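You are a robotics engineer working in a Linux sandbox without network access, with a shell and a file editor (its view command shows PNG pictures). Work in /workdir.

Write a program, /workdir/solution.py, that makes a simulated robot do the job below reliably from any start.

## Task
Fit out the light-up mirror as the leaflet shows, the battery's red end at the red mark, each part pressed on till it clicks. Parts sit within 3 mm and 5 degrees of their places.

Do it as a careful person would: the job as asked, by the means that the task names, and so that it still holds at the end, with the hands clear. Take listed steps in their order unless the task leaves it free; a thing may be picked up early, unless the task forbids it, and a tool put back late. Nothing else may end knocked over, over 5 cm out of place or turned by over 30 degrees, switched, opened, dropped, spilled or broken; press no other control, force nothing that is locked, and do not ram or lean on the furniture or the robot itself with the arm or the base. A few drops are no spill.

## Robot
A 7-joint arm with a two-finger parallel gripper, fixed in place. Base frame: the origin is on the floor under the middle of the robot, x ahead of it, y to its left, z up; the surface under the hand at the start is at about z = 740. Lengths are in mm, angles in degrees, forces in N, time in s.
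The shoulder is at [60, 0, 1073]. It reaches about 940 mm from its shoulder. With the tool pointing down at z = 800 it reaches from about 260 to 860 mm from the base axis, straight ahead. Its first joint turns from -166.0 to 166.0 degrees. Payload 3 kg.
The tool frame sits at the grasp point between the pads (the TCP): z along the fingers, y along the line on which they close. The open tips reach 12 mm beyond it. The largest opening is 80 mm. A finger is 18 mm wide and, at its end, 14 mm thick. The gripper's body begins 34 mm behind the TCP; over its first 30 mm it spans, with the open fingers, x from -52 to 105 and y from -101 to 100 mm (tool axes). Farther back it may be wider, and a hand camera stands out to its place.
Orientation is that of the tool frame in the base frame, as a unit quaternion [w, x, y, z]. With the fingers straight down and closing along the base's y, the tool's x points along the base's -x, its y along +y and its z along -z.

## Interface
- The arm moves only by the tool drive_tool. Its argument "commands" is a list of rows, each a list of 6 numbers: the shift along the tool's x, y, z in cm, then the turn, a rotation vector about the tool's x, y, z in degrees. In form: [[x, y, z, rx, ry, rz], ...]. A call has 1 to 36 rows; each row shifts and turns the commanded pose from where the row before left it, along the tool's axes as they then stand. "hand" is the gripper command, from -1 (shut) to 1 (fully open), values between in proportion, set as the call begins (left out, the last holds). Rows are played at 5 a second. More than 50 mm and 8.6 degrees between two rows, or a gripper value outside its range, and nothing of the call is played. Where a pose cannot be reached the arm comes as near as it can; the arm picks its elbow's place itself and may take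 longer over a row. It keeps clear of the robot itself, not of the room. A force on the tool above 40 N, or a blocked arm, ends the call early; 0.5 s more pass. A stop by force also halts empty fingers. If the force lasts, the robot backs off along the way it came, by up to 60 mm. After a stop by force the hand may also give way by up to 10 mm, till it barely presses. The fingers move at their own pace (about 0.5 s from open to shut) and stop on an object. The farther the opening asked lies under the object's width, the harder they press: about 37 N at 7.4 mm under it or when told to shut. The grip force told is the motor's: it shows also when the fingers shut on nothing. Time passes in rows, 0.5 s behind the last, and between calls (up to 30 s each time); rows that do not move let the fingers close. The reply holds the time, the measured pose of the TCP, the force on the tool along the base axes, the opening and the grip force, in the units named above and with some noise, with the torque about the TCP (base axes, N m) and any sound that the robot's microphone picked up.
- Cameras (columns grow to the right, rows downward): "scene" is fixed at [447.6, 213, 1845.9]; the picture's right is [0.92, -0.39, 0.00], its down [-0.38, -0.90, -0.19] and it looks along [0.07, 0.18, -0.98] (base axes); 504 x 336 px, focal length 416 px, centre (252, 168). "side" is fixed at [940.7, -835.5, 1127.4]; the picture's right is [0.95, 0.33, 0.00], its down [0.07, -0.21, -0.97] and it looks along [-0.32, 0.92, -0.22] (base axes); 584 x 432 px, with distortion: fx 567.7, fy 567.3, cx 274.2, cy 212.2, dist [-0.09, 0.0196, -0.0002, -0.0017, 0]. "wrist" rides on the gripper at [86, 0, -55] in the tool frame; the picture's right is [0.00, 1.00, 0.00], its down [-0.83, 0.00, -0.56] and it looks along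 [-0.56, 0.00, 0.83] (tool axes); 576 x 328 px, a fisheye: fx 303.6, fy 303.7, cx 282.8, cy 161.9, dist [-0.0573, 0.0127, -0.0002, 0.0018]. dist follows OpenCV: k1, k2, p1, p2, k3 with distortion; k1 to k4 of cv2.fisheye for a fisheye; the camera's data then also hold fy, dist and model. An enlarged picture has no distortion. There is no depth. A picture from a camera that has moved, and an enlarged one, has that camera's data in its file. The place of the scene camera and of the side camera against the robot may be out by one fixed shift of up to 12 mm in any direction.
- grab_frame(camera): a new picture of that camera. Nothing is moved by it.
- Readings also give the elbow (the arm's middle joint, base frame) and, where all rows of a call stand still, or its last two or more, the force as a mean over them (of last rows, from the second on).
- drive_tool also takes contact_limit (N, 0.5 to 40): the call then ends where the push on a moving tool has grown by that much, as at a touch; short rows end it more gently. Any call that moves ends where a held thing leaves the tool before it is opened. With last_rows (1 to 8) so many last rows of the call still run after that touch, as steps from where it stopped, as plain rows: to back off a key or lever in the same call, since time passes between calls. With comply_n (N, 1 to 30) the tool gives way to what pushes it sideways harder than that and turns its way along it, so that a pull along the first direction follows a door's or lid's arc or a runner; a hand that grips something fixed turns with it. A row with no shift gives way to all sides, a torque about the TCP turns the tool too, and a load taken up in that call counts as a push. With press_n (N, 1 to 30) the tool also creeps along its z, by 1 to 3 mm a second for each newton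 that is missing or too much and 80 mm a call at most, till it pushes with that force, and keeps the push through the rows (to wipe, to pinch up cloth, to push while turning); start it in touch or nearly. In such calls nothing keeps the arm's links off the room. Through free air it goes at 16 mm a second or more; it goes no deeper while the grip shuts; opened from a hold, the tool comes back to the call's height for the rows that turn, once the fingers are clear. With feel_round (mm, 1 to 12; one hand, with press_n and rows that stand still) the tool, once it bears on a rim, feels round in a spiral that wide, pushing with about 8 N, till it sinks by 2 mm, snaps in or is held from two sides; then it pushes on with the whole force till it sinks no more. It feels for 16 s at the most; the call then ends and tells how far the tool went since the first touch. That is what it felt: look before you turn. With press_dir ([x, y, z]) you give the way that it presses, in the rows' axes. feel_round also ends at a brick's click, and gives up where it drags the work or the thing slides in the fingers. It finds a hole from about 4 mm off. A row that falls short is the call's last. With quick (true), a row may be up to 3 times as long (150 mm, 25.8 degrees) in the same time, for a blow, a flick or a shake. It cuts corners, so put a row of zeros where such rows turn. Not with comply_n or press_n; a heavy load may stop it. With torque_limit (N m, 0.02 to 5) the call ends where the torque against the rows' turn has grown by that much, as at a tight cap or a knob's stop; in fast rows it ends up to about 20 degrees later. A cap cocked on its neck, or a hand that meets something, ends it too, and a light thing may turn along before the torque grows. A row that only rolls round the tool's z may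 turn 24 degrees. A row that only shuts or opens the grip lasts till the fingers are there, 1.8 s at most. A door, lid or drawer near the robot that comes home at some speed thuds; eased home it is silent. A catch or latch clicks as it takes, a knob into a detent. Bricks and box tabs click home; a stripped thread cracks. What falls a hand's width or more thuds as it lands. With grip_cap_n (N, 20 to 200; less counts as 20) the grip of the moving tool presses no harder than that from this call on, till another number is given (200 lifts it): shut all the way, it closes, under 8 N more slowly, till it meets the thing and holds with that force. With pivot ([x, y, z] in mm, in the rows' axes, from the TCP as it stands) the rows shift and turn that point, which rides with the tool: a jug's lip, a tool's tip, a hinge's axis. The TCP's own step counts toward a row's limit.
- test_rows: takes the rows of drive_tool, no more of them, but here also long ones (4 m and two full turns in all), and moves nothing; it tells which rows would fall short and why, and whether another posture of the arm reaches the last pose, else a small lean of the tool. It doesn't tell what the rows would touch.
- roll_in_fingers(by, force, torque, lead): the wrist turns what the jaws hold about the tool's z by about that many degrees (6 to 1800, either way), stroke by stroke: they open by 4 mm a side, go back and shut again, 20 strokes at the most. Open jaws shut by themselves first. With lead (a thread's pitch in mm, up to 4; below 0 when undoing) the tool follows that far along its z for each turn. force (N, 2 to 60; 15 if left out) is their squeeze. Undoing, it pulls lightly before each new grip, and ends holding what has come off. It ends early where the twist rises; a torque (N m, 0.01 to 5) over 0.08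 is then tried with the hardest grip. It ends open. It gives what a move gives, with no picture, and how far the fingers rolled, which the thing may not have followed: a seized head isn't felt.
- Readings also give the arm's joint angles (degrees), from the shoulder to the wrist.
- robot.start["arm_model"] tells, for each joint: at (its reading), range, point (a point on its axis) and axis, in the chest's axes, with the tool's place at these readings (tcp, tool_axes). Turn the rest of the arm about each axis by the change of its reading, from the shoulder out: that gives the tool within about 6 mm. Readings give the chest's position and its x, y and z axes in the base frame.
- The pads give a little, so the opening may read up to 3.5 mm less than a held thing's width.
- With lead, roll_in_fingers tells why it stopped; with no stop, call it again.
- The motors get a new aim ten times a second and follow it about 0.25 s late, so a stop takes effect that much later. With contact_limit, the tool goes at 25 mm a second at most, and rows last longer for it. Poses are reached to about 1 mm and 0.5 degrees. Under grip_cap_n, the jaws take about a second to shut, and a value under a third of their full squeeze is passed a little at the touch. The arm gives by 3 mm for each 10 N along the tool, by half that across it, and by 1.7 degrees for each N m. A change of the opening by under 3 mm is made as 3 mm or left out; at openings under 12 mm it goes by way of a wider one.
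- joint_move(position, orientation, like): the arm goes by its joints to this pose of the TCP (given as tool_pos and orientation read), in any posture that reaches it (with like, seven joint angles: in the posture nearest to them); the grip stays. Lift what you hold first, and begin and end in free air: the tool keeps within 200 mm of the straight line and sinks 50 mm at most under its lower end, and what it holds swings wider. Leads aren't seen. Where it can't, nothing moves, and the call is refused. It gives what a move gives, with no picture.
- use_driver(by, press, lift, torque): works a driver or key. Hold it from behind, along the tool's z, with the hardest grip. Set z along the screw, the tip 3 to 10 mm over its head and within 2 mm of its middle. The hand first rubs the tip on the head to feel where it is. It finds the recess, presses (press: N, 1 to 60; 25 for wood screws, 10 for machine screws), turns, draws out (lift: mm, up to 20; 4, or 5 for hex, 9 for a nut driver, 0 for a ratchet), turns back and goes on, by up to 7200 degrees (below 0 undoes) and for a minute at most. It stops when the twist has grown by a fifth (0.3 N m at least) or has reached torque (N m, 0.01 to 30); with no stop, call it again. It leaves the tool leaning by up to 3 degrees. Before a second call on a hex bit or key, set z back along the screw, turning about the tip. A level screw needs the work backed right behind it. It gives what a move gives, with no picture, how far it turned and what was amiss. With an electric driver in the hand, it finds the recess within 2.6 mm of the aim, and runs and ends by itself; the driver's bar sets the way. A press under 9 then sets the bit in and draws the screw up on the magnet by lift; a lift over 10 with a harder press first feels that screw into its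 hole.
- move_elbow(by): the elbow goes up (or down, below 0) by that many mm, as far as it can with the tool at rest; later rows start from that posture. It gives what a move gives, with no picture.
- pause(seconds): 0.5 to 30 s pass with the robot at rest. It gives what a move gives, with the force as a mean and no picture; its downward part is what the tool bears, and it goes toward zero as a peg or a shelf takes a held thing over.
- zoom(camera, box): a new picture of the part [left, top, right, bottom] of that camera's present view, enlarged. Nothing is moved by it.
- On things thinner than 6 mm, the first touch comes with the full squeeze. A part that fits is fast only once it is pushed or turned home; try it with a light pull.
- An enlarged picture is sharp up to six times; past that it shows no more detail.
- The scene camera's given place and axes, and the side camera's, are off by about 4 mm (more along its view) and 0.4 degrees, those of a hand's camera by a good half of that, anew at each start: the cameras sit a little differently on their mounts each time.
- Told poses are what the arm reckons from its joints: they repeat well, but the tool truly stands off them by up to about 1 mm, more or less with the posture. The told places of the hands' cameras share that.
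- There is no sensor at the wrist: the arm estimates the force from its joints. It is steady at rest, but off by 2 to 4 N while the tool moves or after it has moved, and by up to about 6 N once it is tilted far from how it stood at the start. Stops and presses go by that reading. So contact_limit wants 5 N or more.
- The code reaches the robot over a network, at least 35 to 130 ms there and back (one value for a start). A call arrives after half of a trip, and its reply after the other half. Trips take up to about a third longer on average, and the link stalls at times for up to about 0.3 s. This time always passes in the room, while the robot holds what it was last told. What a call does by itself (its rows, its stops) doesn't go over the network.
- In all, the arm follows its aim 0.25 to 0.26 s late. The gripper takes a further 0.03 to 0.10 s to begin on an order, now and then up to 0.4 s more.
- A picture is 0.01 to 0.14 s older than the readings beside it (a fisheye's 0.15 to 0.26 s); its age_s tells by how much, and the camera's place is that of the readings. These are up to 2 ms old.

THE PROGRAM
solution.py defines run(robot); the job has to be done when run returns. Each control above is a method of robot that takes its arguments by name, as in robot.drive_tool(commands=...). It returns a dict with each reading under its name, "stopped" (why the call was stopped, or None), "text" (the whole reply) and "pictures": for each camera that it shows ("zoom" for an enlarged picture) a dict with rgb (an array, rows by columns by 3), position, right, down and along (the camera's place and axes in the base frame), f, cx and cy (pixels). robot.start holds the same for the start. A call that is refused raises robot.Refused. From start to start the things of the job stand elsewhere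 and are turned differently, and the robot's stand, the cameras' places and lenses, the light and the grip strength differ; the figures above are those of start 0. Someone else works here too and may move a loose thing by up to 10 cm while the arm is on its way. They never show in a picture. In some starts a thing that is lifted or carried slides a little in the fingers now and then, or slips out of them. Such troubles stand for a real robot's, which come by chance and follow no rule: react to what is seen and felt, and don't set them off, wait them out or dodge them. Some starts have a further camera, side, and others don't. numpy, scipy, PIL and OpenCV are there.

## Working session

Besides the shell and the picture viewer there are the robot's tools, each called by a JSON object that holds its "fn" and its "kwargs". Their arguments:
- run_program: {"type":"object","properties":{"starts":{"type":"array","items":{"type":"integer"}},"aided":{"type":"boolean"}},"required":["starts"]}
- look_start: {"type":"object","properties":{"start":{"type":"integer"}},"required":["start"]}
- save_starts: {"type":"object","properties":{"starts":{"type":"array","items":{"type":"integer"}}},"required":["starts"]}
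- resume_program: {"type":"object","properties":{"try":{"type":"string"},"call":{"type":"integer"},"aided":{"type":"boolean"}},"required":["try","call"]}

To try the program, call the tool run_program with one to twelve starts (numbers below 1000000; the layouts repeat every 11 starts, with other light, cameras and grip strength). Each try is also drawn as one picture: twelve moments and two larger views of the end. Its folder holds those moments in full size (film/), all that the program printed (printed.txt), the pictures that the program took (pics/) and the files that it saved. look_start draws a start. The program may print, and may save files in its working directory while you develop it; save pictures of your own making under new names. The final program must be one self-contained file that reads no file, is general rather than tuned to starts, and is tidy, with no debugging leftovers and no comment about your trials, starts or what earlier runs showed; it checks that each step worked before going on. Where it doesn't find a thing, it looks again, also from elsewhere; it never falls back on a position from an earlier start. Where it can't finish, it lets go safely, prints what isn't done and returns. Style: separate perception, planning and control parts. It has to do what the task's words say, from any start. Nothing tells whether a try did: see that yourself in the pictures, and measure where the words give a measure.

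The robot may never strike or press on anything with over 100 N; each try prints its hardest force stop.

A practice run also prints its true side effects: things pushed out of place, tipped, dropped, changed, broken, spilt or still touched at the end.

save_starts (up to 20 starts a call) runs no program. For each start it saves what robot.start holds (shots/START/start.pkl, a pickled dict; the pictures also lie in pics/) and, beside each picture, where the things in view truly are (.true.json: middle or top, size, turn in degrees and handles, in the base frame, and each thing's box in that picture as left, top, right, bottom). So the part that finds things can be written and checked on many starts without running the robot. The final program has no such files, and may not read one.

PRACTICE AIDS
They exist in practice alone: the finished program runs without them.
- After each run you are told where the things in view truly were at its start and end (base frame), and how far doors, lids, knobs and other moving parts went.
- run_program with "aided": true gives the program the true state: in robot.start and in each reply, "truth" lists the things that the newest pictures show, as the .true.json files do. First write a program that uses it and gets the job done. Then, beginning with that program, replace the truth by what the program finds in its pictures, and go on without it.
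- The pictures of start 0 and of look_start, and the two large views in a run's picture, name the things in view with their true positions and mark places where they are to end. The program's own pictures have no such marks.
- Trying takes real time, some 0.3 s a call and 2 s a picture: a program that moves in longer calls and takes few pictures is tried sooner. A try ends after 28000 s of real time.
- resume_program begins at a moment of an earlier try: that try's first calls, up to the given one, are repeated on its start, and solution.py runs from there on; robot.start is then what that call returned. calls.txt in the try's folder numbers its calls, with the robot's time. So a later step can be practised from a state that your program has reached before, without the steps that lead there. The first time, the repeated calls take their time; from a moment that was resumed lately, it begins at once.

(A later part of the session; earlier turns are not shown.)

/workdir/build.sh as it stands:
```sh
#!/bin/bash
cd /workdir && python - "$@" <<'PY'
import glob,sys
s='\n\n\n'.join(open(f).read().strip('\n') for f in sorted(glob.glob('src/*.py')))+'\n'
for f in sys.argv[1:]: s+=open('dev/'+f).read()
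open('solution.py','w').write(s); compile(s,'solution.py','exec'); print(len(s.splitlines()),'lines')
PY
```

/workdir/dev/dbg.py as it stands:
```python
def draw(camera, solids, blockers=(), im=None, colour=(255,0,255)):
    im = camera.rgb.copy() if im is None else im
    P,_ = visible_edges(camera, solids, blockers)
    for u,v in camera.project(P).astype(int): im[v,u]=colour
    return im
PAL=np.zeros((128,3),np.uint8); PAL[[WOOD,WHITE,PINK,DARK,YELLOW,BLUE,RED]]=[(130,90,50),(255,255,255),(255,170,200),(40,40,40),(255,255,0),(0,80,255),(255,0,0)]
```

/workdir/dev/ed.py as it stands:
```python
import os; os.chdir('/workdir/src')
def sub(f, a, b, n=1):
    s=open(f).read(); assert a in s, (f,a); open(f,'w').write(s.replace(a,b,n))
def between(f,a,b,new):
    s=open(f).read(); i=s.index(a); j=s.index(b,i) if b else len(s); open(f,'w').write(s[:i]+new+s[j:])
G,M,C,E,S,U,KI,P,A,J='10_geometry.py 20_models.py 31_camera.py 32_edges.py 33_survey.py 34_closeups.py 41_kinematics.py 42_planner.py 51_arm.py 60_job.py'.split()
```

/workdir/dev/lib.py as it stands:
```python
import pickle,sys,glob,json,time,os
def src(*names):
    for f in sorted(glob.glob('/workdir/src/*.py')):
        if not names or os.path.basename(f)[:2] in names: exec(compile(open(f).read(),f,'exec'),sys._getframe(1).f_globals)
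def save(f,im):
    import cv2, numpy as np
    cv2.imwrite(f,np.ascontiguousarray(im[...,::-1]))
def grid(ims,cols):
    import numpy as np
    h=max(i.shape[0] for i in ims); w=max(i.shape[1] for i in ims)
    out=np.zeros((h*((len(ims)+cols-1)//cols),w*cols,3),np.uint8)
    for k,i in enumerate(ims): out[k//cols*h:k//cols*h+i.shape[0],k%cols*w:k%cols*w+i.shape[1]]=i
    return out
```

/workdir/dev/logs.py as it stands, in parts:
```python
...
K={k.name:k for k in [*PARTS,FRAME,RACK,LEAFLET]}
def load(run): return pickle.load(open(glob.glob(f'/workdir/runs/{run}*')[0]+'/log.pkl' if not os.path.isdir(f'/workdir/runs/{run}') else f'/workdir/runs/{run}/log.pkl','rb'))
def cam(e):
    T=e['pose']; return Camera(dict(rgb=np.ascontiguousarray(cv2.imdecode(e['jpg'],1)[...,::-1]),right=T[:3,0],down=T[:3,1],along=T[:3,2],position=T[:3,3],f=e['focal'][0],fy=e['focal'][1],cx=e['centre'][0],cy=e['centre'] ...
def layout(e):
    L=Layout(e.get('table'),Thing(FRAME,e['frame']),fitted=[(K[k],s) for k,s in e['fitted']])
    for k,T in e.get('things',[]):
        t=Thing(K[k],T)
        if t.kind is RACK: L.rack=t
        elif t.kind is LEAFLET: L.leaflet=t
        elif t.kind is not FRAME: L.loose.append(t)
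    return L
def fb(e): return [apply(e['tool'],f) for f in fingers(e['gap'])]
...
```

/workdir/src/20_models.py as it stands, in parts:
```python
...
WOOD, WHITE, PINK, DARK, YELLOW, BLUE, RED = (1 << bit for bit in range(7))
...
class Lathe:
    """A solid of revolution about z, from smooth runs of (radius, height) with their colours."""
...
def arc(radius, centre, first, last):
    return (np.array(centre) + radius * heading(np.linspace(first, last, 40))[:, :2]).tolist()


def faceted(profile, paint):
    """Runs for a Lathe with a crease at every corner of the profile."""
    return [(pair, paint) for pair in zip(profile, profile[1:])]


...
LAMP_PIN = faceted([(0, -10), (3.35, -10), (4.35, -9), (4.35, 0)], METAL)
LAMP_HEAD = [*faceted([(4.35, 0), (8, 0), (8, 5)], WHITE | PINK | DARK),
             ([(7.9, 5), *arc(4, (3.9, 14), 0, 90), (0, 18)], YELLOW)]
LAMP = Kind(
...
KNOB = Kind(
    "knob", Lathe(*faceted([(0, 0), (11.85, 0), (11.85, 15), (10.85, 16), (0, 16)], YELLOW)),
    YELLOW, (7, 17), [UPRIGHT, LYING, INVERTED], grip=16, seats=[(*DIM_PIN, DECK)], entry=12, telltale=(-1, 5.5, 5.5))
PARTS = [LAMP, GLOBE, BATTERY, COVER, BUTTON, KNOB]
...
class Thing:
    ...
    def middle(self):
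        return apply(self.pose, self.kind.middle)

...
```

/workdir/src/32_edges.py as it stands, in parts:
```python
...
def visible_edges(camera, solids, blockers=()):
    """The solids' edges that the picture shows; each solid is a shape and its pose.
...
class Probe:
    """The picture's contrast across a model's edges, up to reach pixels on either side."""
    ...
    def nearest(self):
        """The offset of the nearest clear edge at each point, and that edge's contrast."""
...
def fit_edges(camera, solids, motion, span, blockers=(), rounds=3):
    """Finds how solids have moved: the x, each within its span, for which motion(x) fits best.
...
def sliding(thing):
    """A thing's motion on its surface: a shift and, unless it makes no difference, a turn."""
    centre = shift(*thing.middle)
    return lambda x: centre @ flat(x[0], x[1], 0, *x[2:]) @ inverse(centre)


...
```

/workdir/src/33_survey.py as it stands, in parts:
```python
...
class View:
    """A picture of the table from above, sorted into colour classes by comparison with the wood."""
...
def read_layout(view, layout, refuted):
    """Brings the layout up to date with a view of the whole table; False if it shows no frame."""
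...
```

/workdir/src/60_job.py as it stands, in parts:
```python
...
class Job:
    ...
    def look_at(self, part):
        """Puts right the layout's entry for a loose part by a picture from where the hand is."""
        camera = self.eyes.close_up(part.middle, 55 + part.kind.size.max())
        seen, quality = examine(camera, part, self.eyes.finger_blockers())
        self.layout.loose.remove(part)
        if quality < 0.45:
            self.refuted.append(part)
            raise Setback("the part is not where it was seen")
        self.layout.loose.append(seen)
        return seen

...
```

```bash
cd /workdir/dev && cat stats.py | head -30; python - <<'PY'
from logs import *
from collections import defaultdict
D=defaultdict(list)
for d in sorted(glob.glob('/workdir/runs/02[128]_*')):
    for i,e in enumerate(load(d.split('/')[-1])):
        if e['tag'] in('examine','held'): D[e['tag'],e['kind']].append((round(e['q'],2),d[-12:],i))
for k in sorted(D):
    q=[x[0] for x in D[k]]; print(k,len(q),np.percentile(q,[5,25,50]).round(2),[f'{a:.2f} {b.split("/")[-1]}:{c}' for a,b,c in sorted(D[k])[:5]])
PY
```

```text
import re,sys,collections,numpy as np
D=collections.defaultdict(lambda: collections.defaultdict(list))
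for run in sys.argv[1:]:
    kind=None; seat=False; lines=open(run+'/printed.txt').read().splitlines()
    for l in lines:
        m=re.match(r't\d+ pick (\w+).*cost ([\d.]+) -> (.)',l)
        if m: kind=m.group(1); seat=m.group(3)=='('; D[kind]['fit' if seat else 'relay'].append(float(m.group(2))); continue
        m=re.match(r'\s+#\d+ examine (\w+).* q([\d.]+)',l)
        if m: D[m.group(1)]['examine'].append(float(m.group(2))); continue
        m=re.match(r'\s+#\d+ (frame|held) (\[.*?\]) (\[.*?\]) q([\d.]+)',l)
        if m and kind:
            D[kind][m.group(1)].append(float(m.group(4))); v=eval(m.group(2)); r=eval(m.group(3))
            D[kind][m.group(1)+'_x'].append(v[0]); D[kind][m.group(1)+'_z'].append(v[2])
            if m.group(1)=='held': D[kind]['held_ry'].append(r[1])
            continue
        m=re.match(r"\s+\{'contact_limit': ([\d.]+)\} (\[.*?\]) F (\[.*?\]) gap \S+ (\S*)",l)
        if m and kind:
            v=eval(m.group(2)); lim=float(m.group(1))
            if abs(v[2])<60 and abs(v[0])<20:
                D[kind]['h%s'%(m.group(1) if lim<16 else 'P')].append(v[2])
                if 'snap' in l: D[kind]['snap%s'%(m.group(1) if lim<16 else 'P')].append(v[2])
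for k,d in D.items():
    print(k)
    for n,v in sorted(d.items()):
        print('   %-9s n=%-3d'%(n,len(v)), np.round(np.percentile(v,[0,10,50,90,100]),2).tolist(), ('stuck %d'%sum(np.array(v)>4) if n in('h7','h15') else ''))
('examine', 'battery') 24 [0.8  0.93 0.98] ['0.74 021_start1:72', '0.79 021_start0:70', '0.89 028_start205:68', '0.89 028_start210:69', '0.91 021_start4:74']
('examine', 'button') 25 [0.7  0.81 0.9 ] ['0.70 021_start1:78', '0.70 021_start4:80', '0.72 021_start5:86', '0.75 021_start3:79', '0.78 021_start2:81']
('examine', 'cover') 26 [0.66 0.76 0.82] ['0.61 022_start7:85', '0.65 021_start3:76', '0.67 021_start4:77', '0.68 021_start0:73', '0.73 021_start1:75']
('examine', 'globe') 394 [0.71 0.86 0.91] ['0.00 028_start200:50', '0.25 028_start207:96', '0.28 028_start207:61', '0.34 028_start207:71', '0.35 028_start207:89']
('examine', 'knob') 24 [0.59 0.75 0.84] ['0.55 021_start3:84', '0.59 021_start4:83', '0.59 021_start5:89', '0.61 021_start1:83', '0.63 021_start2:86']
('examine', 'lamp') 379 [0.77 0.88 0.94] ['0.00 022_start16:10', '0.00 021_start3:23', '0.71 021_start3:19', '0.73 021_start2:22', '0.73 021_start3:33']
('held', 'battery') 31 [0.78 0.89 1.  ] ['0.74 021_start5:72', '0.74 021_start5:74', '0.83 022_start6:78', '0.84 021_start4:76', '0.84 021_start5:76']
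('held', 'button') 29 [0.78 0.91 0.96] ['0.76 021_start5:88', '0.78 021_start1:80', '0.78 021_start1:82', '0.81 021_start4:82', '0.88 022_start10:77']
('held', 'cover') 29 [0.67 0.8  0.86] ['0.64 022_start10:74', '0.67 021_start0:75', '0.67 021_start3:78', '0.75 022_start9:77', '0.77 028_start202:77']
('held', 'globe') 204 [0.81 0.89 0.94] ['0.71 021_start3:53', '0.77 028_start209:62', '0.77 021_start3:44', '0.77 022_start7:73', '0.78 022_start13:63']
('held', 'knob') 37 [0.67 0.79 0.92] ['0.66 021_start1:85', '0.67 021_start2:88', '0.67 021_start5:93', '0.72 021_start1:87', '0.72 021_start4:89']
('held', 'lamp') 211 [0.86 0.91 0.94] ['0.78 021_start4:39', '0.80 021_start1:22', '0.81 028_start200:29', '0.84 021_start5:21', '0.84 022_start9:18']
```

```bash
cd /workdir/dev && cat > t34.py <<'PY'
from logs import *
name=sys.argv[1]; cases=[]
for d in sorted(glob.glob('/workdir/runs/028_*')):
    es=[e for e in load(d.split('/')[-1]) if e['tag']=='examine' and e['kind']==name and e['q']>0.5]
    cases+=[(cam(e),e['found'],fb(e)) for e in es[:2 if name=='lamp' else 1]]
def lamp(a,b,c,d,e,f,g): return Lathe(*faceted([(0,-a),(b-1,-a),(b,1-a),(b,0)],1),*faceted([(b,0),(c,0),(c,d)],1),([(e,d),*arc(g,(e-g,f-g),0,90),(0,f)],1))
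MOD=dict(knob=(lambda r,h,c,d:Lathe(*faceted([(0,0),(r,0),(r,h-c),(r-d,h),(0,h)],1)),[11.85,16,1,1]),
 button=(lambda r,h,c,d:Lathe(*faceted([(0,0),(r,0),(r,h-c),(r-d,h),(0,h)],1)),[9,14,1,1]),
 cover=(slab,[61,35,17.7]),battery=(slab,[53.5,27.6,22]),lamp=(lamp,[10,4.35,8,5,7.9,18,4]))
model,p=MOD[name]; p=np.array(p,float)
def score(p,show=False):
    sh=model(*p); qs=[];ms=[]
    for c,T,b in cases:
        mo=sliding(Thing(K[name],T))
        x,q=fit_edges(c,[(sh,T)],mo,[1,1,3],b,rounds=1); qs.append(q); U=mo(x)@T
        pts,tg=visible_edges(c,[(sh,U)],b); off,con=Probe(c,pts,tg,4).nearest(); ms.append(np.mean(np.minimum(np.abs(off),2.5)))
    if show: print(np.round(qs,2).tolist())
    return np.round(np.mean(ms),3),np.round(np.mean(qs),3)
best=score(p,show=True); print(name,p,*best)
for step in (.3,.1):
  for rep in range(2):
    for k in range(len(p)):
        for d in (step,-step):
            while True:
                q=p.copy(); q[k]+=d; s=score(q)
                if s[0]<best[0]-4e-3: p,best=q,s
                else: break
print('  ->',p,*best); score(p,show=True)
PY
(for k in knob button cover; do python t34.py $k; done > /tmp/a.txt & for k in battery lamp; do python t34.py $k; done > /tmp/b.txt; wait); cat /tmp/a.txt /tmp/b.txt
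```

```text
[0.88, 0.94, 0.86, 0.72, 0.9, 0.81, 0.85, 0.98, 0.74, 0.93]
knob [11.85 16.    1.    1.  ] 1.023 0.862
  -> [11.85 16.    1.2   1.1 ] 0.988 0.886
[0.89, 0.92, 0.9, 0.8, 0.91, 0.88, 0.87, 0.96, 0.8, 0.92]
[0.96, 0.97, 0.8, 0.89, 0.88, 0.98, 0.93, 0.87, 0.98, 0.87]
button [ 9. 14.  1.  1.] 0.507 0.913
  -> [ 9.  14.1  1.   1. ] 0.5 0.919
[0.96, 0.97, 0.81, 0.88, 0.9, 0.98, 0.93, 0.88, 0.98, 0.89]
[0.86, 0.73, 0.79, 0.82, 0.95, 0.72, 0.74, 0.94, 0.8, 0.84]
cover [61.  35.  17.7] 0.803 0.821
  -> [60.8 34.7 17.8] 0.649 0.825
[0.76, 0.77, 0.9, 0.84, 0.95, 0.65, 0.75, 0.97, 0.81, 0.84]
[1.0, 1.0, 0.99, 1.0, 0.99, 0.89, 1.0, 0.92, 0.95, 0.84]
battery [53.5 27.6 22. ] 0.642 0.958
  -> [53.1 27.7 22.2] 0.516 0.96
[1.0, 0.98, 0.97, 0.92, 0.99, 1.0, 0.99, 0.98, 0.91, 0.87]
[0.79, 0.97, 0.92, 0.99, 0.81, 0.95, 0.92, 0.96, 0.84, 0.94, 0.84, 0.99, 0.89, 0.93, 0.84, 0.94, 0.85, 0.96, 0.84, 0.89, 0.94, 0.99]
lamp [10.    4.35  8.    5.    7.9  18.    4.  ] 0.685 0.91
  -> [10.    4.35  8.    5.1   7.9  18.2   3.4 ] 0.379 0.954
[0.91, 0.98, 0.94, 0.98, 0.93, 1.0, 0.98, 0.94, 0.89, 0.98, 0.95, 0.99, 0.94, 0.96, 0.9, 0.98, 0.95, 0.98, 0.94, 0.93, 0.96, 0.99]
```

```bash
cd /workdir/dev && python - <<'PY'
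from ed import *
sub(M,"[(4.35, 0), (8, 0), (8, 5)]","[(4.35, 0), (8, 0), (8, 5.1)]")
sub(M,"([(7.9, 5), *arc(4, (3.9, 14), 0, 90), (0, 18)], YELLOW)","([(7.9, 5.1), *arc(3.4, (4.5, 14.8), 0, 90), (0, 18.2)], YELLOW)")
sub(M,"(11.85, 15), (10.85, 16)","(11.85, 14.8), (10.7, 16)")
sub(J,'''        if quality < 0.45:
            self.refuted.append(part)''','''        if quality < 0.5:
            self.refuted.append(part)''')
PY
ls *.py | tr '\n' ' '; grep -l "true.json" *.py; cd .. && ./build.sh hooks.py inject.py
```

```text
base.py c1.py dbg.py e1.py e10.py e2.py e3.py e4.py e5.py e6.py e7.py e8.py e9.py ed.py fit.py flip.py flip2.py hooks.py inject.py lib.py logs.py m1.py m2.py m3.py m4.py m5.py m6.py m7.py m8.py sol_022.py sol_028.py stats.py t1.py t10.py t11.py t12.py t13.py t14.py t15.py t16.py t17.py t18.py t19.py t2.py t20.py t21.py t22.py t23.py t24.py t3.py t30.py t31.py t32.py t33.py t34.py t4.py t5.py t6.py t7.py t8.py t9.py tools.py t5.py
2048 lines
```

```bash
cd /workdir/dev && cat > t35.py <<'PY'
from logs import *
# re-read the first calibrated survey of each logged run; compare with what was read then
for d in sorted(glob.glob(f'/workdir/runs/{sys.argv[1]}*')):
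    g=load(d.split('/')[-1]); e=[e for e in g if e['tag']=='survey'][1]; L=layout(e); old=list(L.loose); c=cam(e); t=time.time()
    read_layout(View(c,L.table),L,[])
    far=[(p.kind.name,p.middle.round().tolist()) for p in L.loose if min(np.linalg.norm(p.middle-o.middle) for o in old if o.kind is p.kind)>6]
    print(d[-12:],[sum(p.kind is k for p in L.loose) for k in PARTS],[(p.kind.name,p.rest) for p in L.loose if p.rest],far,'%.1fs'%(time.time()-t),flush=True)
PY
(python t35.py 028 > /tmp/a.txt & python t35.py 02[12] > /tmp/b.txt; wait); cat /tmp/a.txt /tmp/b.txt
```

```text
028_start200 [8, 8, 1, 1, 1, 1] [] [] 8.4s
028_start201 [8, 8, 1, 1, 1, 1] [] [] 9.3s
028_start202 [8, 8, 1, 1, 1, 1] [] [] 8.4s
028_start203 [8, 8, 1, 1, 1, 1] [] [] 8.8s
028_start204 [8, 8, 1, 1, 1, 1] [] [] 6.3s
028_start205 [8, 8, 1, 1, 1, 1] [] [] 9.0s
028_start206 [8, 8, 1, 1, 1, 1] [] [] 7.9s
028_start207 [8, 8, 1, 1, 1, 1] [] [] 11.0s
028_start208 [8, 8, 1, 1, 1, 1] [] [] 7.9s
028_start209 [8, 8, 1, 1, 1, 1] [] [('lamp', [756.0, 382.0, 748.0])] 9.5s
028_start210 [8, 8, 1, 1, 1, 1] [] [] 7.6s
s/021_start0 [8, 8, 1, 1, 1, 1] [] [] 8.8s
s/021_start1 [8, 8, 1, 1, 1, 1] [] [] 8.6s
s/021_start2 [8, 8, 1, 1, 1, 1] [] [] 10.9s
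s/021_start3 [8, 8, 1, 1, 1, 1] [] [] 10.2s
s/021_start4 [8, 8, 1, 1, 1, 1] [] [('button', [836.0, -163.0, 747.0])] 10.0s
s/021_start5 [8, 8, 1, 1, 1, 1] [] [] 9.0s
/022_start10 [8, 8, 1, 1, 1, 1] [('button', 1)] [] 7.8s
/022_start13 [8, 8, 1, 1, 1, 1] [] [] 10.0s
/022_start16 [8, 8, 1, 1, 1, 1] [('button', 1)] [('lamp', [808.0, 133.0, 748.0])] 8.3s
/022_start22 [8, 8, 1, 1, 1, 1] [] [] 8.4s
s/022_start6 [8, 8, 1, 1, 1, 1] [] [] 5.9s
s/022_start7 [8, 8, 1, 1, 1, 1] [] [] 5.6s
s/022_start8 [8, 8, 1, 1, 1, 1] [] [] 5.0s
s/022_start9 [8, 8, 1, 1, 1, 1] [] [] 5.5s
```

{"fn": "run_program", "kwargs": {"starts": [300,301,302,303,304,305,306,307]}}

```text
start 300: the program ran to its end; ended at 1918 s after 907 calls; force stops 0; side effects: none; picture: runs/030_start300/film.png
truly, at the start (base frame, mm): mirror frame middle [416.0, 292.0, 759.0], turned -34.0 degrees; plug-in lamp middle [493.0, 38.0, 748.0], turned -8.0 degrees; frosted globe middle [370.0, 535.0, 763.0], turned -40.0 degrees; plug-in lamp middle [569.0, 83.0, 748.0], turned -99.0 degrees; frosted globe middle [530.0, 488.0, 758.0], turned -154.0 degrees; plug-in lamp middle [583.0, 409.0, 748.0], turned 14.0 degrees; frosted globe middle [302.0, 719.0, 758.0], turned 99.0 degrees; plug-in lamp middle [611.0, 143.0, 748.0], turned 166.0 degrees; frosted globe middle [309.0, 558.0, 758.0], turned 143.0 degrees; plug-in lamp middle [877.0, 227.0, 748.0], turned 41.0 degrees; frosted globe middle [346.0, 626.0, 758.0], turned 156.0 degrees; plug-in lamp middle [873.0, 135.0, 748.0], turned 165.0 degrees; frosted globe middle [452.0, 569.0, 758.0], turned 80.0 degrees; plug-in lamp middle [652.0, 359.0, 748.0], turned -11.0 degrees; frosted globe middle [280.0, 467.0, 758.0], turned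 -116.0 degrees; plug-in lamp middle [642.0, 95.0, 748.0], turned 59.0 degrees
truly, at the end (base frame, mm): mirror frame middle [416.0, 292.0, 759.0], turned -34.0 degrees; plug-in lamp middle [486.0, 189.0, 782.0], turned -21.0 degrees; frosted globe middle [486.0, 189.0, 789.0], turned -134.0 degrees; plug-in lamp middle [440.0, 397.0, 782.0], turned 29.0 degrees; frosted globe middle [294.0, 319.0, 789.0], turned -64.0 degrees; plug-in lamp middle [294.0, 319.0, 782.0], turned 87.0 degrees; frosted globe middle [376.0, 440.0, 789.0], turned -34.0 degrees; plug-in lamp middle [376.0, 440.0, 782.0], turned 28.0 degrees; frosted globe middle [504.0, 353.0, 789.0], turned -34.0 degrees; plug-in lamp middle [504.0, 353.0, 782.0], turned -32.0 degrees; frosted globe middle [527.0, 250.0, 789.0], turned -94.0 degrees; plug-in lamp middle [568.0, 310.0, 782.0], turned 27.0 degrees; frosted globe middle [568.0, 310.0, 789.0], turned -7.0 degrees; plug-in lamp middle [335.0, 380.0, 782.0], turned 55.0 degrees; frosted globe middle [335.0, 380.0, 789.0], turned -49.0 degrees; plug-in lamp middle [527.0, 250.0, 782.0], turned -6.0 degrees
                                                                                                                                                                                                                                                                                                                                                                                                                                                                                                                                                                                                                                                                                                                                                                                                                                                                                                                                                                                                                                                                                                                                                                                                                                                                                             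                                                                                                                                                                                                                                                                                                                                                                                                                                                                                                                                                                                                                                                                                                                                                                                                                                                                                                                                                                                                                                                                                                                                                                                                                                                             
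END fitted 20 sim 1918 real 1621 cpu 201

start 301: the program ran to its end; ended at 1940 s after 997 calls; force stops 0; side effects: none; picture: runs/030_start301/film.png
truly, at the start (base frame, mm): mirror frame middle [396.0, 396.0, 759.0], turned -45.0 degrees; plug-in lamp middle [625.0, 141.0, 748.0], turned -113.0 degrees; frosted globe middle [485.0, 563.0, 758.0], turned -51.0 degrees; plug-in lamp middle [808.0, 314.0, 748.0], turned 49.0 degrees; frosted globe middle [222.0, 604.0, 758.0], turned -108.0 degrees; plug-in lamp middle [556.0, 523.0, 748.0], turned -126.0 degrees; frosted globe middle [111.0, 678.0, 758.0], turned -126.0 degrees; plug-in lamp middle [536.0, 7.0, 748.0], turned 143.0 degrees; frosted globe middle [258.0, 811.0, 758.0], turned -97.0 degrees; plug-in lamp middle [734.0, 299.0, 748.0], turned 86.0 degrees; frosted globe middle [199.0, 515.0, 758.0], turned -177.0 degrees; plug-in lamp middle [474.0, 182.0, 748.0], turned -132.0 degrees; frosted globe middle [318.0, 634.0, 758.0], turned -57.0 degrees; plug-in lamp middle [788.0, 156.0, 748.0], turned -116.0 degrees; frosted globe middle [305.0, 236.0, 758.0], turned -29.0 degrees; plug-in lamp middle [631.0, 72.0, 748.0], turned -151.0 degrees
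truly, at the end (base frame, mm): mirror frame middle [396.0, 396.0, 759.0], turned -45.0 degrees; plug-in lamp middle [333.0, 497.0, 782.0], turned 29.0 degrees; frosted globe middle [281.0, 445.0, 789.0], turned -60.0 degrees; plug-in lamp middle [549.0, 385.0, 782.0], turned -1.0 degrees; frosted globe middle [494.0, 439.0, 789.0], turned -75.0 degrees; plug-in lamp middle [281.0, 445.0, 782.0], turned 102.0 degrees; frosted globe middle [384.0, 548.0, 789.0], turned -45.0 degrees; plug-in lamp middle [494.0, 439.0, 782.0], turned 15.0 degrees; frosted globe middle [549.0, 385.0, 789.0], turned -74.0 degrees; plug-in lamp middle [384.0, 548.0, 782.0], turned 61.0 degrees; frosted globe middle [446.0, 281.0, 789.0], turned -75.0 degrees; plug-in lamp middle [446.0, 281.0, 782.0], turned 30.0 degrees; frosted globe middle [333.0, 497.0, 789.0], turned -61.0 degrees; plug-in lamp middle [439.0, 494.0, 782.0], turned 47.0 degrees; frosted globe middle [497.0, 333.0, 789.0], turned -38.0 degrees; plug-in lamp middle [497.0, 333.0, 782.0], turned 15.0 degrees
                                                                                                                                                                                                                                                                                                                                                                                                                                                                                                                                                                                                                                                                                                                                                                                                                                                                                                                                                                                                                                                                                                                                                                                                                                                                                                                                                                             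                                                                                                                                                                                                                                                                                                                                                                                                                                                                                                                                                                                                                                                                                                                                                                                                                                                                                                                                                                                                                                                                                                                                                                             
END fitted 18 sim 1940 real 1656 cpu 227

start 302: the program ran to its end; ended at 1268 s after 653 calls; force stops 0; side effects: none; picture: runs/030_start302/film.png
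truly, at the start (base frame, mm): mirror frame middle [461.0, 399.0, 759.0], turned -142.0 degrees; plug-in lamp middle [814.0, 137.0, 748.0], turned 6.0 degrees; frosted globe middle [74.0, 689.0, 758.0], turned 166.0 degrees; plug-in lamp middle [479.0, 18.0, 748.0], turned 13.0 degrees; frosted globe middle [264.0, 571.0, 758.0], turned -159.0 degrees; plug-in lamp middle [577.0, 159.0, 748.0], turned 31.0 degrees; frosted globe middle [212.0, 479.0, 758.0], turned -167.0 degrees; plug-in lamp middle [398.0, 121.0, 748.0], turned 13.0 degrees; frosted globe middle [156.0, 387.0, 758.0], turned 66.0 degrees; plug-in lamp middle [665.0, 18.0, 748.0], turned -32.0 degrees; frosted globe middle [152.0, 611.0, 758.0], turned -29.0 degrees; plug-in lamp middle [570.0, -7.0, 748.0], turned 92.0 degrees; frosted globe middle [396.0, 754.0, 758.0], turned -114.0 degrees; plug-in lamp middle [530.0, 179.0, 748.0], turned 162.0 degrees; frosted globe middle [351.0, 600.0, 758.0], turned 34.0 degrees; plug-in lamp middle [498.0, 124.0, 748.0], turned 86.0 degrees
truly, at the end (base frame, mm): mirror frame middle [461.0, 400.0, 759.0], turned -143.0 degrees; plug-in lamp middle [429.0, 250.0, 782.0], turned 25.0 degrees; frosted globe middle [74.0, 689.0, 758.0], turned 166.0 degrees; plug-in lamp middle [525.0, 507.0, 782.0], turned -24.0 degrees; frosted globe middle [251.0, 599.0, 758.0], turned 88.0 degrees; plug-in lamp middle [491.0, 297.0, 782.0], turned 23.0 degrees; frosted globe middle [212.0, 479.0, 758.0], turned -167.0 degrees; plug-in lamp middle [614.0, 391.0, 782.0], turned -7.0 degrees; frosted globe middle [156.0, 387.0, 758.0], turned 66.0 degrees; plug-in lamp middle [553.0, 344.0, 782.0], turned 8.0 degrees; frosted globe middle [152.0, 611.0, 758.0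], turned -29.0 degrees; plug-in lamp middle [569.0, 449.0, 782.0], turned -7.0 degrees; frosted globe middle [396.0, 754.0, 758.0], turned -114.0 degrees; plug-in lamp middle [385.0, 308.0, 782.0], turned -38.0 degrees; frosted globe middle [341.0, 366.0, 789.0], turned -127.0 degrees; plug-in lamp middle [341.0, 366.0, 782.0], turned 63.0 degrees
                                                                                                                                                                                                                                                                                                                                                                                                                                                                                                                                                                                                                                                                                                                                                                                                                                                                                                                                                                                                                                                                                                                                                                                                                                                                                                                                                                                                                                                                                                                                                                                                                                                                                                                                                                                                                                                                                                                                                                                                                                                                                                                                 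                                                                                                                                                                                                                                                                                                                                                                                                                          
END fitted 9 sim 1268 real 1086 cpu 161

start 303: the program ran to its end; ended at 1665 s after 858 calls; force stops 0; side effects: none; picture: runs/030_start303/film.png
truly, at the start (base frame, mm): mirror frame middle [526.0, 304.0, 759.0], turned -55.0 degrees; plug-in lamp middle [856.0, 176.0, 748.0], turned -165.0 degrees; frosted globe middle [247.0, 356.0, 758.0], turned -86.0 degrees; plug-in lamp middle [425.0, 119.0, 748.0], turned -114.0 degrees; frosted globe middle [398.0, 593.0, 758.0], turned 51.0 degrees; plug-in lamp middle [693.0, -55.0, 748.0], turned 102.0 degrees; frosted globe middle [212.0, 624.0, 758.0], turned -169.0 degrees; plug-in lamp middle [797.0, 6.0, 748.0], turned -39.0 degrees; frosted globe middle [311.0, 396.0, 758.0], turned 125.0 degrees; plug-in lamp middle [784.0, 325.0, 748.0], turned -20.0 degrees; frosted globe middle [249.0, 474.0, 758.0], turned 27.0 degrees; plug-in lamp middle [867.0, 13.0, 748.0], turned -100.0 degrees; frosted globe middle [434.0, 705.0, 758.0], turned 74.0 degrees; plug-in lamp middle [710.0, 28.0, 748.0], turned -65.0 degrees; frosted globe middle [160.0, 391.0, 758.0], turned 167.0 degrees; plug-in lamp middle [771.0, -36.0, 748.0], turned -27.0 degrees
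truly, at the end (base frame, mm): mirror frame middle [527.0, 303.0, 759.0], turned -55.0 degrees; plug-in lamp middle [543.0, 455.0, 782.0], turned 4.0 degrees; frosted globe middle [675.0, 265.0, 789.0], turned -9.0 degrees; plug-in lamp middle [423.0, 372.0, 782.0], turned 64.0 degrees; frosted globe middle [555.0, 182.0, 789.0], turned -101.0 degrees; plug-in lamp middle [587.0, 392.0, 782.0], turned 5.0 degrees; frosted globe middle [631.0, 328.0, 789.0], turned -85.0 degrees; plug-in lamp middle [631.0, 328.0, 782.0], turned 4.0 degrees; frosted globe middle [423.0, 372.0, 789.0], turned -70.0 degrees; plug-in lamp middle [675.0, 265.0, 782.0], turned 50.0 degrees; frosted globe middle [483.0, 414.0, 789.0], turned -70.0 degrees; plug-in lamp middle [615.0, 223.0, 782.0], turned 15.0 degrees; frosted globe middle [543.0, 455.0, 789.0], turned -56.0 degrees; plug-in lamp middle [483.0, 414.0, 782.0], turned 18.0 degrees; frosted globe middle [587.0, 392.0, 789.0], turned -85.0 degrees; plug-in lamp middle [555.0, 182.0, 782.0], turned -26.0 degrees
                                                                                                                                                                                                                                                                                                                                                                                                                                                                                                                                                                                                                                                                                                                                                                                                                                                                                                                                                                                                                                                                                                                                                                                                                                                                                                                                                                                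                                                                                                                                                                                                                                                                                                                                                                                                                                                                                                                                                                                                                                                                                                                                                                                                                                                                                                                                                                                                                                                                                                                                                                          
END fitted 16 sim 1665 real 1463 cpu 210

start 304: the program ran to its end; ended at 1766 s after 900 calls; force stops 0; side effects: none; picture: runs/030_start304/film.png
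truly, at the start (base frame, mm): mirror frame middle [680.0, 31.0, 759.0], turned 174.0 degrees; plug-in lamp middle [462.0, -215.0, 748.0], turned -96.0 degrees; frosted globe middle [829.0, 278.0, 758.0], turned -114.0 degrees; plug-in lamp middle [601.0, -460.0, 748.0], turned -121.0 degrees; frosted globe middle [782.0, 366.0, 758.0], turned -71.0 degrees; plug-in lamp middle [488.0, -265.0, 748.0], turned 42.0 degrees; frosted globe middle [545.0, 371.0, 758.0], turned 145.0 degrees; plug-in lamp middle [794.0, -361.0, 748.0], turned 4.0 degrees; frosted globe middle [425.0, -13.0, 758.0], turned -35.0 degrees; plug-in lamp middle [511.0, -159.0, 748.0], turned 134.0 degrees; frosted globe middle [459.0, 184.0, 758.0], turned 142.0 degrees; plug-in lamp middle [552.0, -404.0, 748.0], turned -153.0 degrees; frosted globe middle [555.0, 224.0, 758.0], turned -148.0 degrees; plug-in lamp middle [644.0, -147.0, 748.0], turned 173.0 degrees; frosted globe middle [678.0, 311.0, 758.0], turned -6.0 degrees; plug-in lamp middle [711.0, -197.0, 748.0], turned 61.0 degrees
truly, at the end (base frame, mm): mirror frame middle [681.0, 30.0, 759.0], turned 174.0 degrees; plug-in lamp middle [571.0, 88.0, 782.0], turned -20.0 degrees; frosted globe middle [563.0, 16.0, 789.0], turned -96.0 degrees; plug-in lamp middle [631.0, -65.0, 782.0], turned -19.0 degrees; frosted globe middle [571.0, 88.0, 789.0], turned -96.0 degrees; plug-in lamp middle [785.0, -82.0, 782.0], turned 83.0 degrees; frosted globe middle [631.0, -65.0, 789.0], turned -126.0 degrees; plug-in lamp middle [709.0, -74.0, 782.0], turned -53.0 degrees; frosted globe middle [801.0, 63.0, 789.0], turned 24.0 degrees; plug-in lamp middle [793.0, -9.0, 782.0], turned -82.0 degrees; frosted globe middle [709.0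, -74.0, 789.0], turned 174.0 degrees; plug-in lamp middle [555.0, -57.0, 782.0], turned -26.0 degrees; frosted globe middle [793.0, -9.0, 789.0], turned 24.0 degrees; plug-in lamp middle [801.0, 63.0, 782.0], turned 98.0 degrees; frosted globe middle [555.0, -57.0, 789.0], turned -126.0 degrees; plug-in lamp middle [563.0, 16.0, 782.0], turned -71.0 degrees
                                                                                                                                                                                                                                                                                                                                                                                                                                                                                                                                                                                                                                                                                                                                                                                                                                                                                                                                                                                                                                                                                                                                                                                                                                                                                                                                                                                                                                                                                                                                                                                                                                                                                                                                                                                                                                                                                                                                                                                                                                                                                                                       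                                                                                                                                                                                                                                                                                                                                                                                                                                   
END fitted 18 sim 1766 real 1479 cpu 187

start 305: the program ran to its end; ended at 973 s after 529 calls; force stops 0; side effects: none; picture: runs/030_start305/film.png
truly, at the start (base frame, mm): mirror frame middle [396.0, 467.0, 759.0], turned -45.0 degrees; plug-in lamp middle [774.0, 203.0, 748.0], turned -79.0 degrees; frosted globe middle [277.0, 725.0, 758.0], turned 113.0 degrees; plug-in lamp middle [518.0, 80.0, 748.0], turned -103.0 degrees; frosted globe middle [246.0, 592.0, 758.0], turned -116.0 degrees; plug-in lamp middle [721.0, 120.0, 748.0], turned 5.0 degrees; frosted globe middle [253.0, 840.0, 758.0], turned 126.0 degrees; plug-in lamp middle [489.0, 120.0, 748.0], turned -26.0 degrees; frosted globe middle [212.0, 393.0, 758.0], turned 77.0 degrees; plug-in lamp middle [531.0, 237.0, 748.0], turned -142.0 degrees; frosted globe middle [174.0, 637.0, 758.0], turned -67.0 degrees; plug-in lamp middle [554.0, 202.0, 748.0], turned -104.0 degrees; frosted globe middle [142.0, 712.0, 758.0], turned 35.0 degrees; plug-in lamp middle [449.0, 222.0, 748.0], turned -101.0 degrees; frosted globe middle [81.0, 566.0, 758.0], turned 25.0 degrees; plug-in lamp middle [611.0, 435.0, 748.0], turned 49.0 degrees
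truly, at the end (base frame, mm): mirror frame middle [395.0, 466.0, 759.0], turned -45.0 degrees; plug-in lamp middle [548.0, 455.0, 782.0], turned -16.0 degrees; frosted globe middle [277.0, 725.0, 758.0], turned 113.0 degrees; plug-in lamp middle [437.0, 564.0, 782.0], turned -15.0 degrees; frosted globe middle [246.0, 592.0, 758.0], turned -116.0 degrees; plug-in lamp middle [496.0, 404.0, 782.0], turned 8.0 degrees; frosted globe middle [253.0, 840.0, 758.0], turned 126.0 degrees; plug-in lamp middle [383.0, 619.0, 782.0], turned 0.0 degrees; frosted globe middle [212.0, 393.0, 758.0], turned 77.0 degrees; plug-in lamp middle [493.0, 510.0, 782.0], turned -9.0 degrees; frosted globe middle [174.0, 637.0, 758.0], turned -67.0 degrees; plug-in lamp middle [445.0, 352.0, 782.0], turned 56.0 degrees; frosted globe middle [142.0, 712.0, 758.0], turned 35.0 degrees; plug-in lamp middle [280.0, 515.0, 782.0], turned 45.0 degrees; frosted globe middle [81.0, 566.0, 758.0], turned 25.0 degrees; plug-in lamp middle [382.0, 475.0, 774.0], turned 82.0 degrees
                                                                                                                                                                                                                                                                                                                                                                                                                                                                                                                                                                                                                                                                                                                                                                                                                                                                                                                                                                                                                                                                                                                                                                                                                                                                                                                                                                                 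                                                                                                                                                                                                                                                                                                                                                                                                                                                                                                                                                                                                                                                                                                                                                                                                                                                                                                                                                                                                                                                                                                                                                                            
END fitted 7 sim 973 real 856 cpu 158

start 306: the program ran to its end; ended at 1774 s after 873 calls; force stops 0; side effects: none; picture: runs/030_start306/film.png
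truly, at the start (base frame, mm): mirror frame middle [590.0, -108.0, 759.0], turned -91.0 degrees; plug-in lamp middle [714.0, -380.0, 748.0], turned 100.0 degrees; frosted globe middle [696.0, 111.0, 758.0], turned 145.0 degrees; plug-in lamp middle [450.0, -419.0, 748.0], turned -169.0 degrees; frosted globe middle [713.0, 182.0, 758.0], turned -107.0 degrees; plug-in lamp middle [363.0, -393.0, 748.0], turned 156.0 degrees; frosted globe middle [423.0, 131.0, 758.0], turned 158.0 degrees; plug-in lamp middle [354.0, -313.0, 748.0], turned 130.0 degrees; frosted globe middle [451.0, 215.0, 758.0], turned -72.0 degrees; plug-in lamp middle [484.0, -298.0, 748.0], turned -117.0 degrees; frosted globe middle [389.0, 32.0, 758.0], turned -101.0 degrees; plug-in lamp middle [701.0, -292.0, 748.0], turned 22.0 degrees; frosted globe middle [594.0, 367.0, 758.0], turned 139.0 degrees; plug-in lamp middle [527.0, -479.0, 748.0], turned -28.0 degrees; frosted globe middle [530.0, 112.0, 758.0], turned 63.0 degrees; plug-in lamp middle [411.0, -159.0, 748.0], turned -143.0 degrees
truly, at the end (base frame, mm): mirror frame middle [589.0, -107.0, 759.0], turned -91.0 degrees; plug-in lamp middle [619.0, 8.0, 782.0], turned 0.0 degrees; frosted globe middle [688.0, -149.0, 789.0], turned 161.0 degrees; plug-in lamp middle [688.0, -149.0, 782.0], turned -29.0 degrees; frosted globe middle [614.0, -224.0, 789.0], turned -109.0 degrees; plug-in lamp middle [614.0, -224.0, 782.0], turned -46.0 degrees; frosted globe middle [687.0, -226.0, 789.0], turned -151.0 degrees; plug-in lamp middle [541.0, -222.0, 782.0], turned -38.0 degrees; frosted globe middle [690.0, -71.0, 789.0], turned -152.0 degrees; plug-in lamp middle [687.0, -226.0, 782.0], turned -105.0 degrees; frosted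 globe middle [541.0, -222.0, 789.0], turned -65.0 degrees; plug-in lamp middle [692.0, 6.0, 782.0], turned -12.0 degrees; frosted globe middle [692.0, 6.0, 789.0], turned -92.0 degrees; plug-in lamp middle [690.0, -71.0, 782.0], turned -46.0 degrees; frosted globe middle [546.0, 10.0, 789.0], turned -106.0 degrees; plug-in lamp middle [546.0, 10.0, 782.0], turned 45.0 degrees
                                                                                                                                                                                                                                                                                                                                                                                                                                                                                                                                                                                                                                                                                                                                                                                                                                                                                                                                                                                                                                                                                                                                                                                                                                                                                                                                                                                                                                                                                                                                                                                                                                                                                                                                                                                                                                                                                                                                                                                                                                                                                                    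                                                                                                                                                                                                                                                                                                                                                                                                                                                      
END fitted 20 sim 1774 real 1519 cpu 186

start 307: the program ran to its end; ended at 1680 s after 863 calls; force stops 0; side effects: none; picture: runs/030_start307/film.png
truly, at the start (base frame, mm): mirror frame middle [431.0, 361.0, 759.0], turned -45.0 degrees; plug-in lamp middle [703.0, -50.0, 748.0], turned -100.0 degrees; frosted globe middle [213.0, 654.0, 758.0], turned -137.0 degrees; plug-in lamp middle [486.0, 125.0, 748.0], turned -116.0 degrees; frosted globe middle [479.0, 636.0, 758.0], turned -42.0 degrees; plug-in lamp middle [810.0, 126.0, 748.0], turned 4.0 degrees; frosted globe middle [391.0, 720.0, 758.0], turned -14.0 degrees; plug-in lamp middle [780.0, 41.0, 748.0], turned 177.0 degrees; frosted globe middle [193.0, 427.0, 758.0], turned 114.0 degrees; plug-in lamp middle [430.0, 99.0, 748.0], turned 138.0 degrees; frosted globe middle [210.0, 513.0, 758.0], turned 35.0 degrees; plug-in lamp middle [625.0, 299.0, 748.0], turned -56.0 degrees; frosted globe middle [244.0, 575.0, 758.0], turned -71.0 degrees; plug-in lamp middle [502.0, 25.0, 748.0], turned -110.0 degrees; frosted globe middle [107.0, 495.0, 758.0], turned -99.0 degrees; plug-in lamp middle [537.0, 209.0, 748.0], turned 177.0 degrees
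truly, at the end (base frame, mm): mirror frame middle [432.0, 361.0, 759.0], turned -45.0 degrees; plug-in lamp middle [531.0, 404.0, 782.0], turned 28.0 degrees; frosted globe middle [585.0, 350.0, 789.0], turned -91.0 degrees; plug-in lamp middle [481.0, 247.0, 782.0], turned -12.0 degrees; frosted globe middle [533.0, 298.0, 789.0], turned -90.0 degrees; plug-in lamp middle [476.0, 460.0, 782.0], turned 17.0 degrees; frosted globe middle [421.0, 514.0, 789.0], turned -46.0 degrees; plug-in lamp middle [585.0, 350.0, 782.0], turned -1.0 degrees; frosted globe middle [481.0, 247.0, 789.0], turned -90.0 degrees; plug-in lamp middle [533.0, 298.0, 782.0], turned 2.0 degrees; frosted globe middle [318.0, 411.0, 789.0], turned -60.0 degrees; plug-in lamp middle [421.0, 514.0, 782.0], turned 32.0 degrees; frosted globe middle [370.0, 463.0, 789.0], turned -60.0 degrees; plug-in lamp middle [370.0, 463.0, 782.0], turned 47.0 degrees; frosted globe middle [476.0, 460.0, 789.0], turned -75.0 degrees; plug-in lamp middle [318.0, 411.0, 782.0], turned 60.0 degrees
                                                                                                                                                                                                                                                                                                                                                                                                                                                                                                                                                                                                                                                                                                                                                                                                                                                                                                                                                                                                                                                                                                                                                                                                                                                                                                                                                                              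                                                                                                                                                                                                                                                                                                                                                                                                                                                                                                                                                                                                                                                                                                                                                                                                                                                                                                                                                                                                                                                                                                                                                                            
END fitted 18 sim 1680 real 1502 cpu 202
```

```bash
cd /workdir; ls; ls runs | tail -30; cat build.sh; wc -l src/*.py; cat dev/ev.sh; cat dev/inject.py
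```

```text
all_scene.png
build.sh
dev
m1.png
m2.png
m3.png
mont.py
pics
runs
shots
solution.py
src
start0
026_start3
026_start6
026_start7
026_start9
027_start0
027_start4
027_start9
028_start200
028_start201
028_start202
028_start203
028_start204
028_start205
028_start206
028_start207
028_start208
028_start209
028_start210
029_start0
029_start3
029_start7
029_start9
030_start300
030_start301
030_start302
030_start303
030_start304
030_start305
030_start306
030_start307
#!/bin/bash
cd /workdir && python - "$@" <<'PY'
import glob,sys
s='\n\n\n'.join(open(f).read().strip('\n') for f in sorted(glob.glob('src/*.py')))+'\n'
for f in sys.argv[1:]: s+=open('dev/'+f).read()
open('solution.py','w').write(s); compile(s,'solution.py','exec'); print(len(s.splitlines()),'lines')
PY
  111 src/10_geometry.py
  284 src/20_models.py
   82 src/31_camera.py
  173 src/32_edges.py
  245 src/33_survey.py
  137 src/34_closeups.py
   91 src/41_kinematics.py
  320 src/42_planner.py
  142 src/51_arm.py
  350 src/60_job.py
 1935 total
#!/bin/bash
# setbacks with the line before
for d in "$@"; do echo "== $d"; grep -E -B${B:-1} '^(lamp|globe|battery|cover|button|knob|Stopped|Traceback|Not)|POKE' $d/printed.txt | grep -v '^--' | cut -c1-${W:-170} | head -${N:-24}; done

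_rng = np.random.default_rng()
_travel = Arm.travel
def _dropping(self, *legs, pace):
    job = _J['job']
    if job.carrying and len(legs) == 3 and _J.pop('drop', False):
        rows = [row for leg in legs for row in rows_along(leg, pace) + [STILL]]
        k = int(_rng.integers(1, len(rows)))
        self.drive(rows[:k]); self.drive([STILL] * 2, hand=float(min(1, (self.gap + 5) / 40 - 1)))
        print('  INJECT drop', job.carrying.part.kind.name, _r(self.tool[:3, 3], 0))
        self.drive([STILL] * 4, hand=-1.0); self.drive(rows[k:] + [STILL] * 2)
    else:
        _travel(self, *legs, pace=pace)
Arm.travel = _dropping
def _arm_fault(self, r, m):
    kind = m.part.kind
    _J['drop'] = _rng.random() < (0.08 if kind in (LAMP, GLOBE) else 0.35) and _J.setdefault('n', {}).get(kind, 0) < (2 if kind in (LAMP, GLOBE) else 1)
    if _J['drop']: _J['n'][kind] = _J['n'].get(kind, 0) + 1
    elif m.seat and _rng.random() < 0.1:
        d = _rng.choice([6, 12, 25, 70]) * heading(_rng.choice([0, 90, 180, 270, _rng.uniform(0, 360)]) + yaw_of(self.layout.frame.pose))
        a = _rng.choice([0, 0, 3, -12])
        D = sliding(self.layout.frame)([d[0], d[1], a])
        self.layout.frame = Thing(FRAME, D @ self.layout.frame.pose); m.put = D @ m.put
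        print('  INJECT frame', _r(d), a)
_method(Job, 'pick', after=_arm_fault)
_read = read_layout
def read_layout(view, layout, refuted):
    r = _read(view, layout, refuted)
    hide = _J.setdefault('hide', _rng.choice([None, None, KNOB, BUTTON, BATTERY, COVER]))
    if hide and r and len(layout.empty_seats(GLOBE)) == 0 and not _J.get('swept'):
        layout.loose = [p for p in layout.loose if p.kind is not hide]; print('  INJECT hide', hide.name)
    return r
def _hide_now(self, kind):
    if kind is _J.get('hide') and not _J.get('swept'): self.layout.loose = [p for p in self.layout.loose if p.kind is not kind]
_method(Job, 'fit_one', before=_hide_now)
_method(Job, 'sweep', before=lambda self, k: print('  SWEEP', k.name, _t()), after=lambda self, r, k: (_J.update(swept=True), print('  SWEPT', [_r(p.middle) for p in self.loose(k)], _t())))
```

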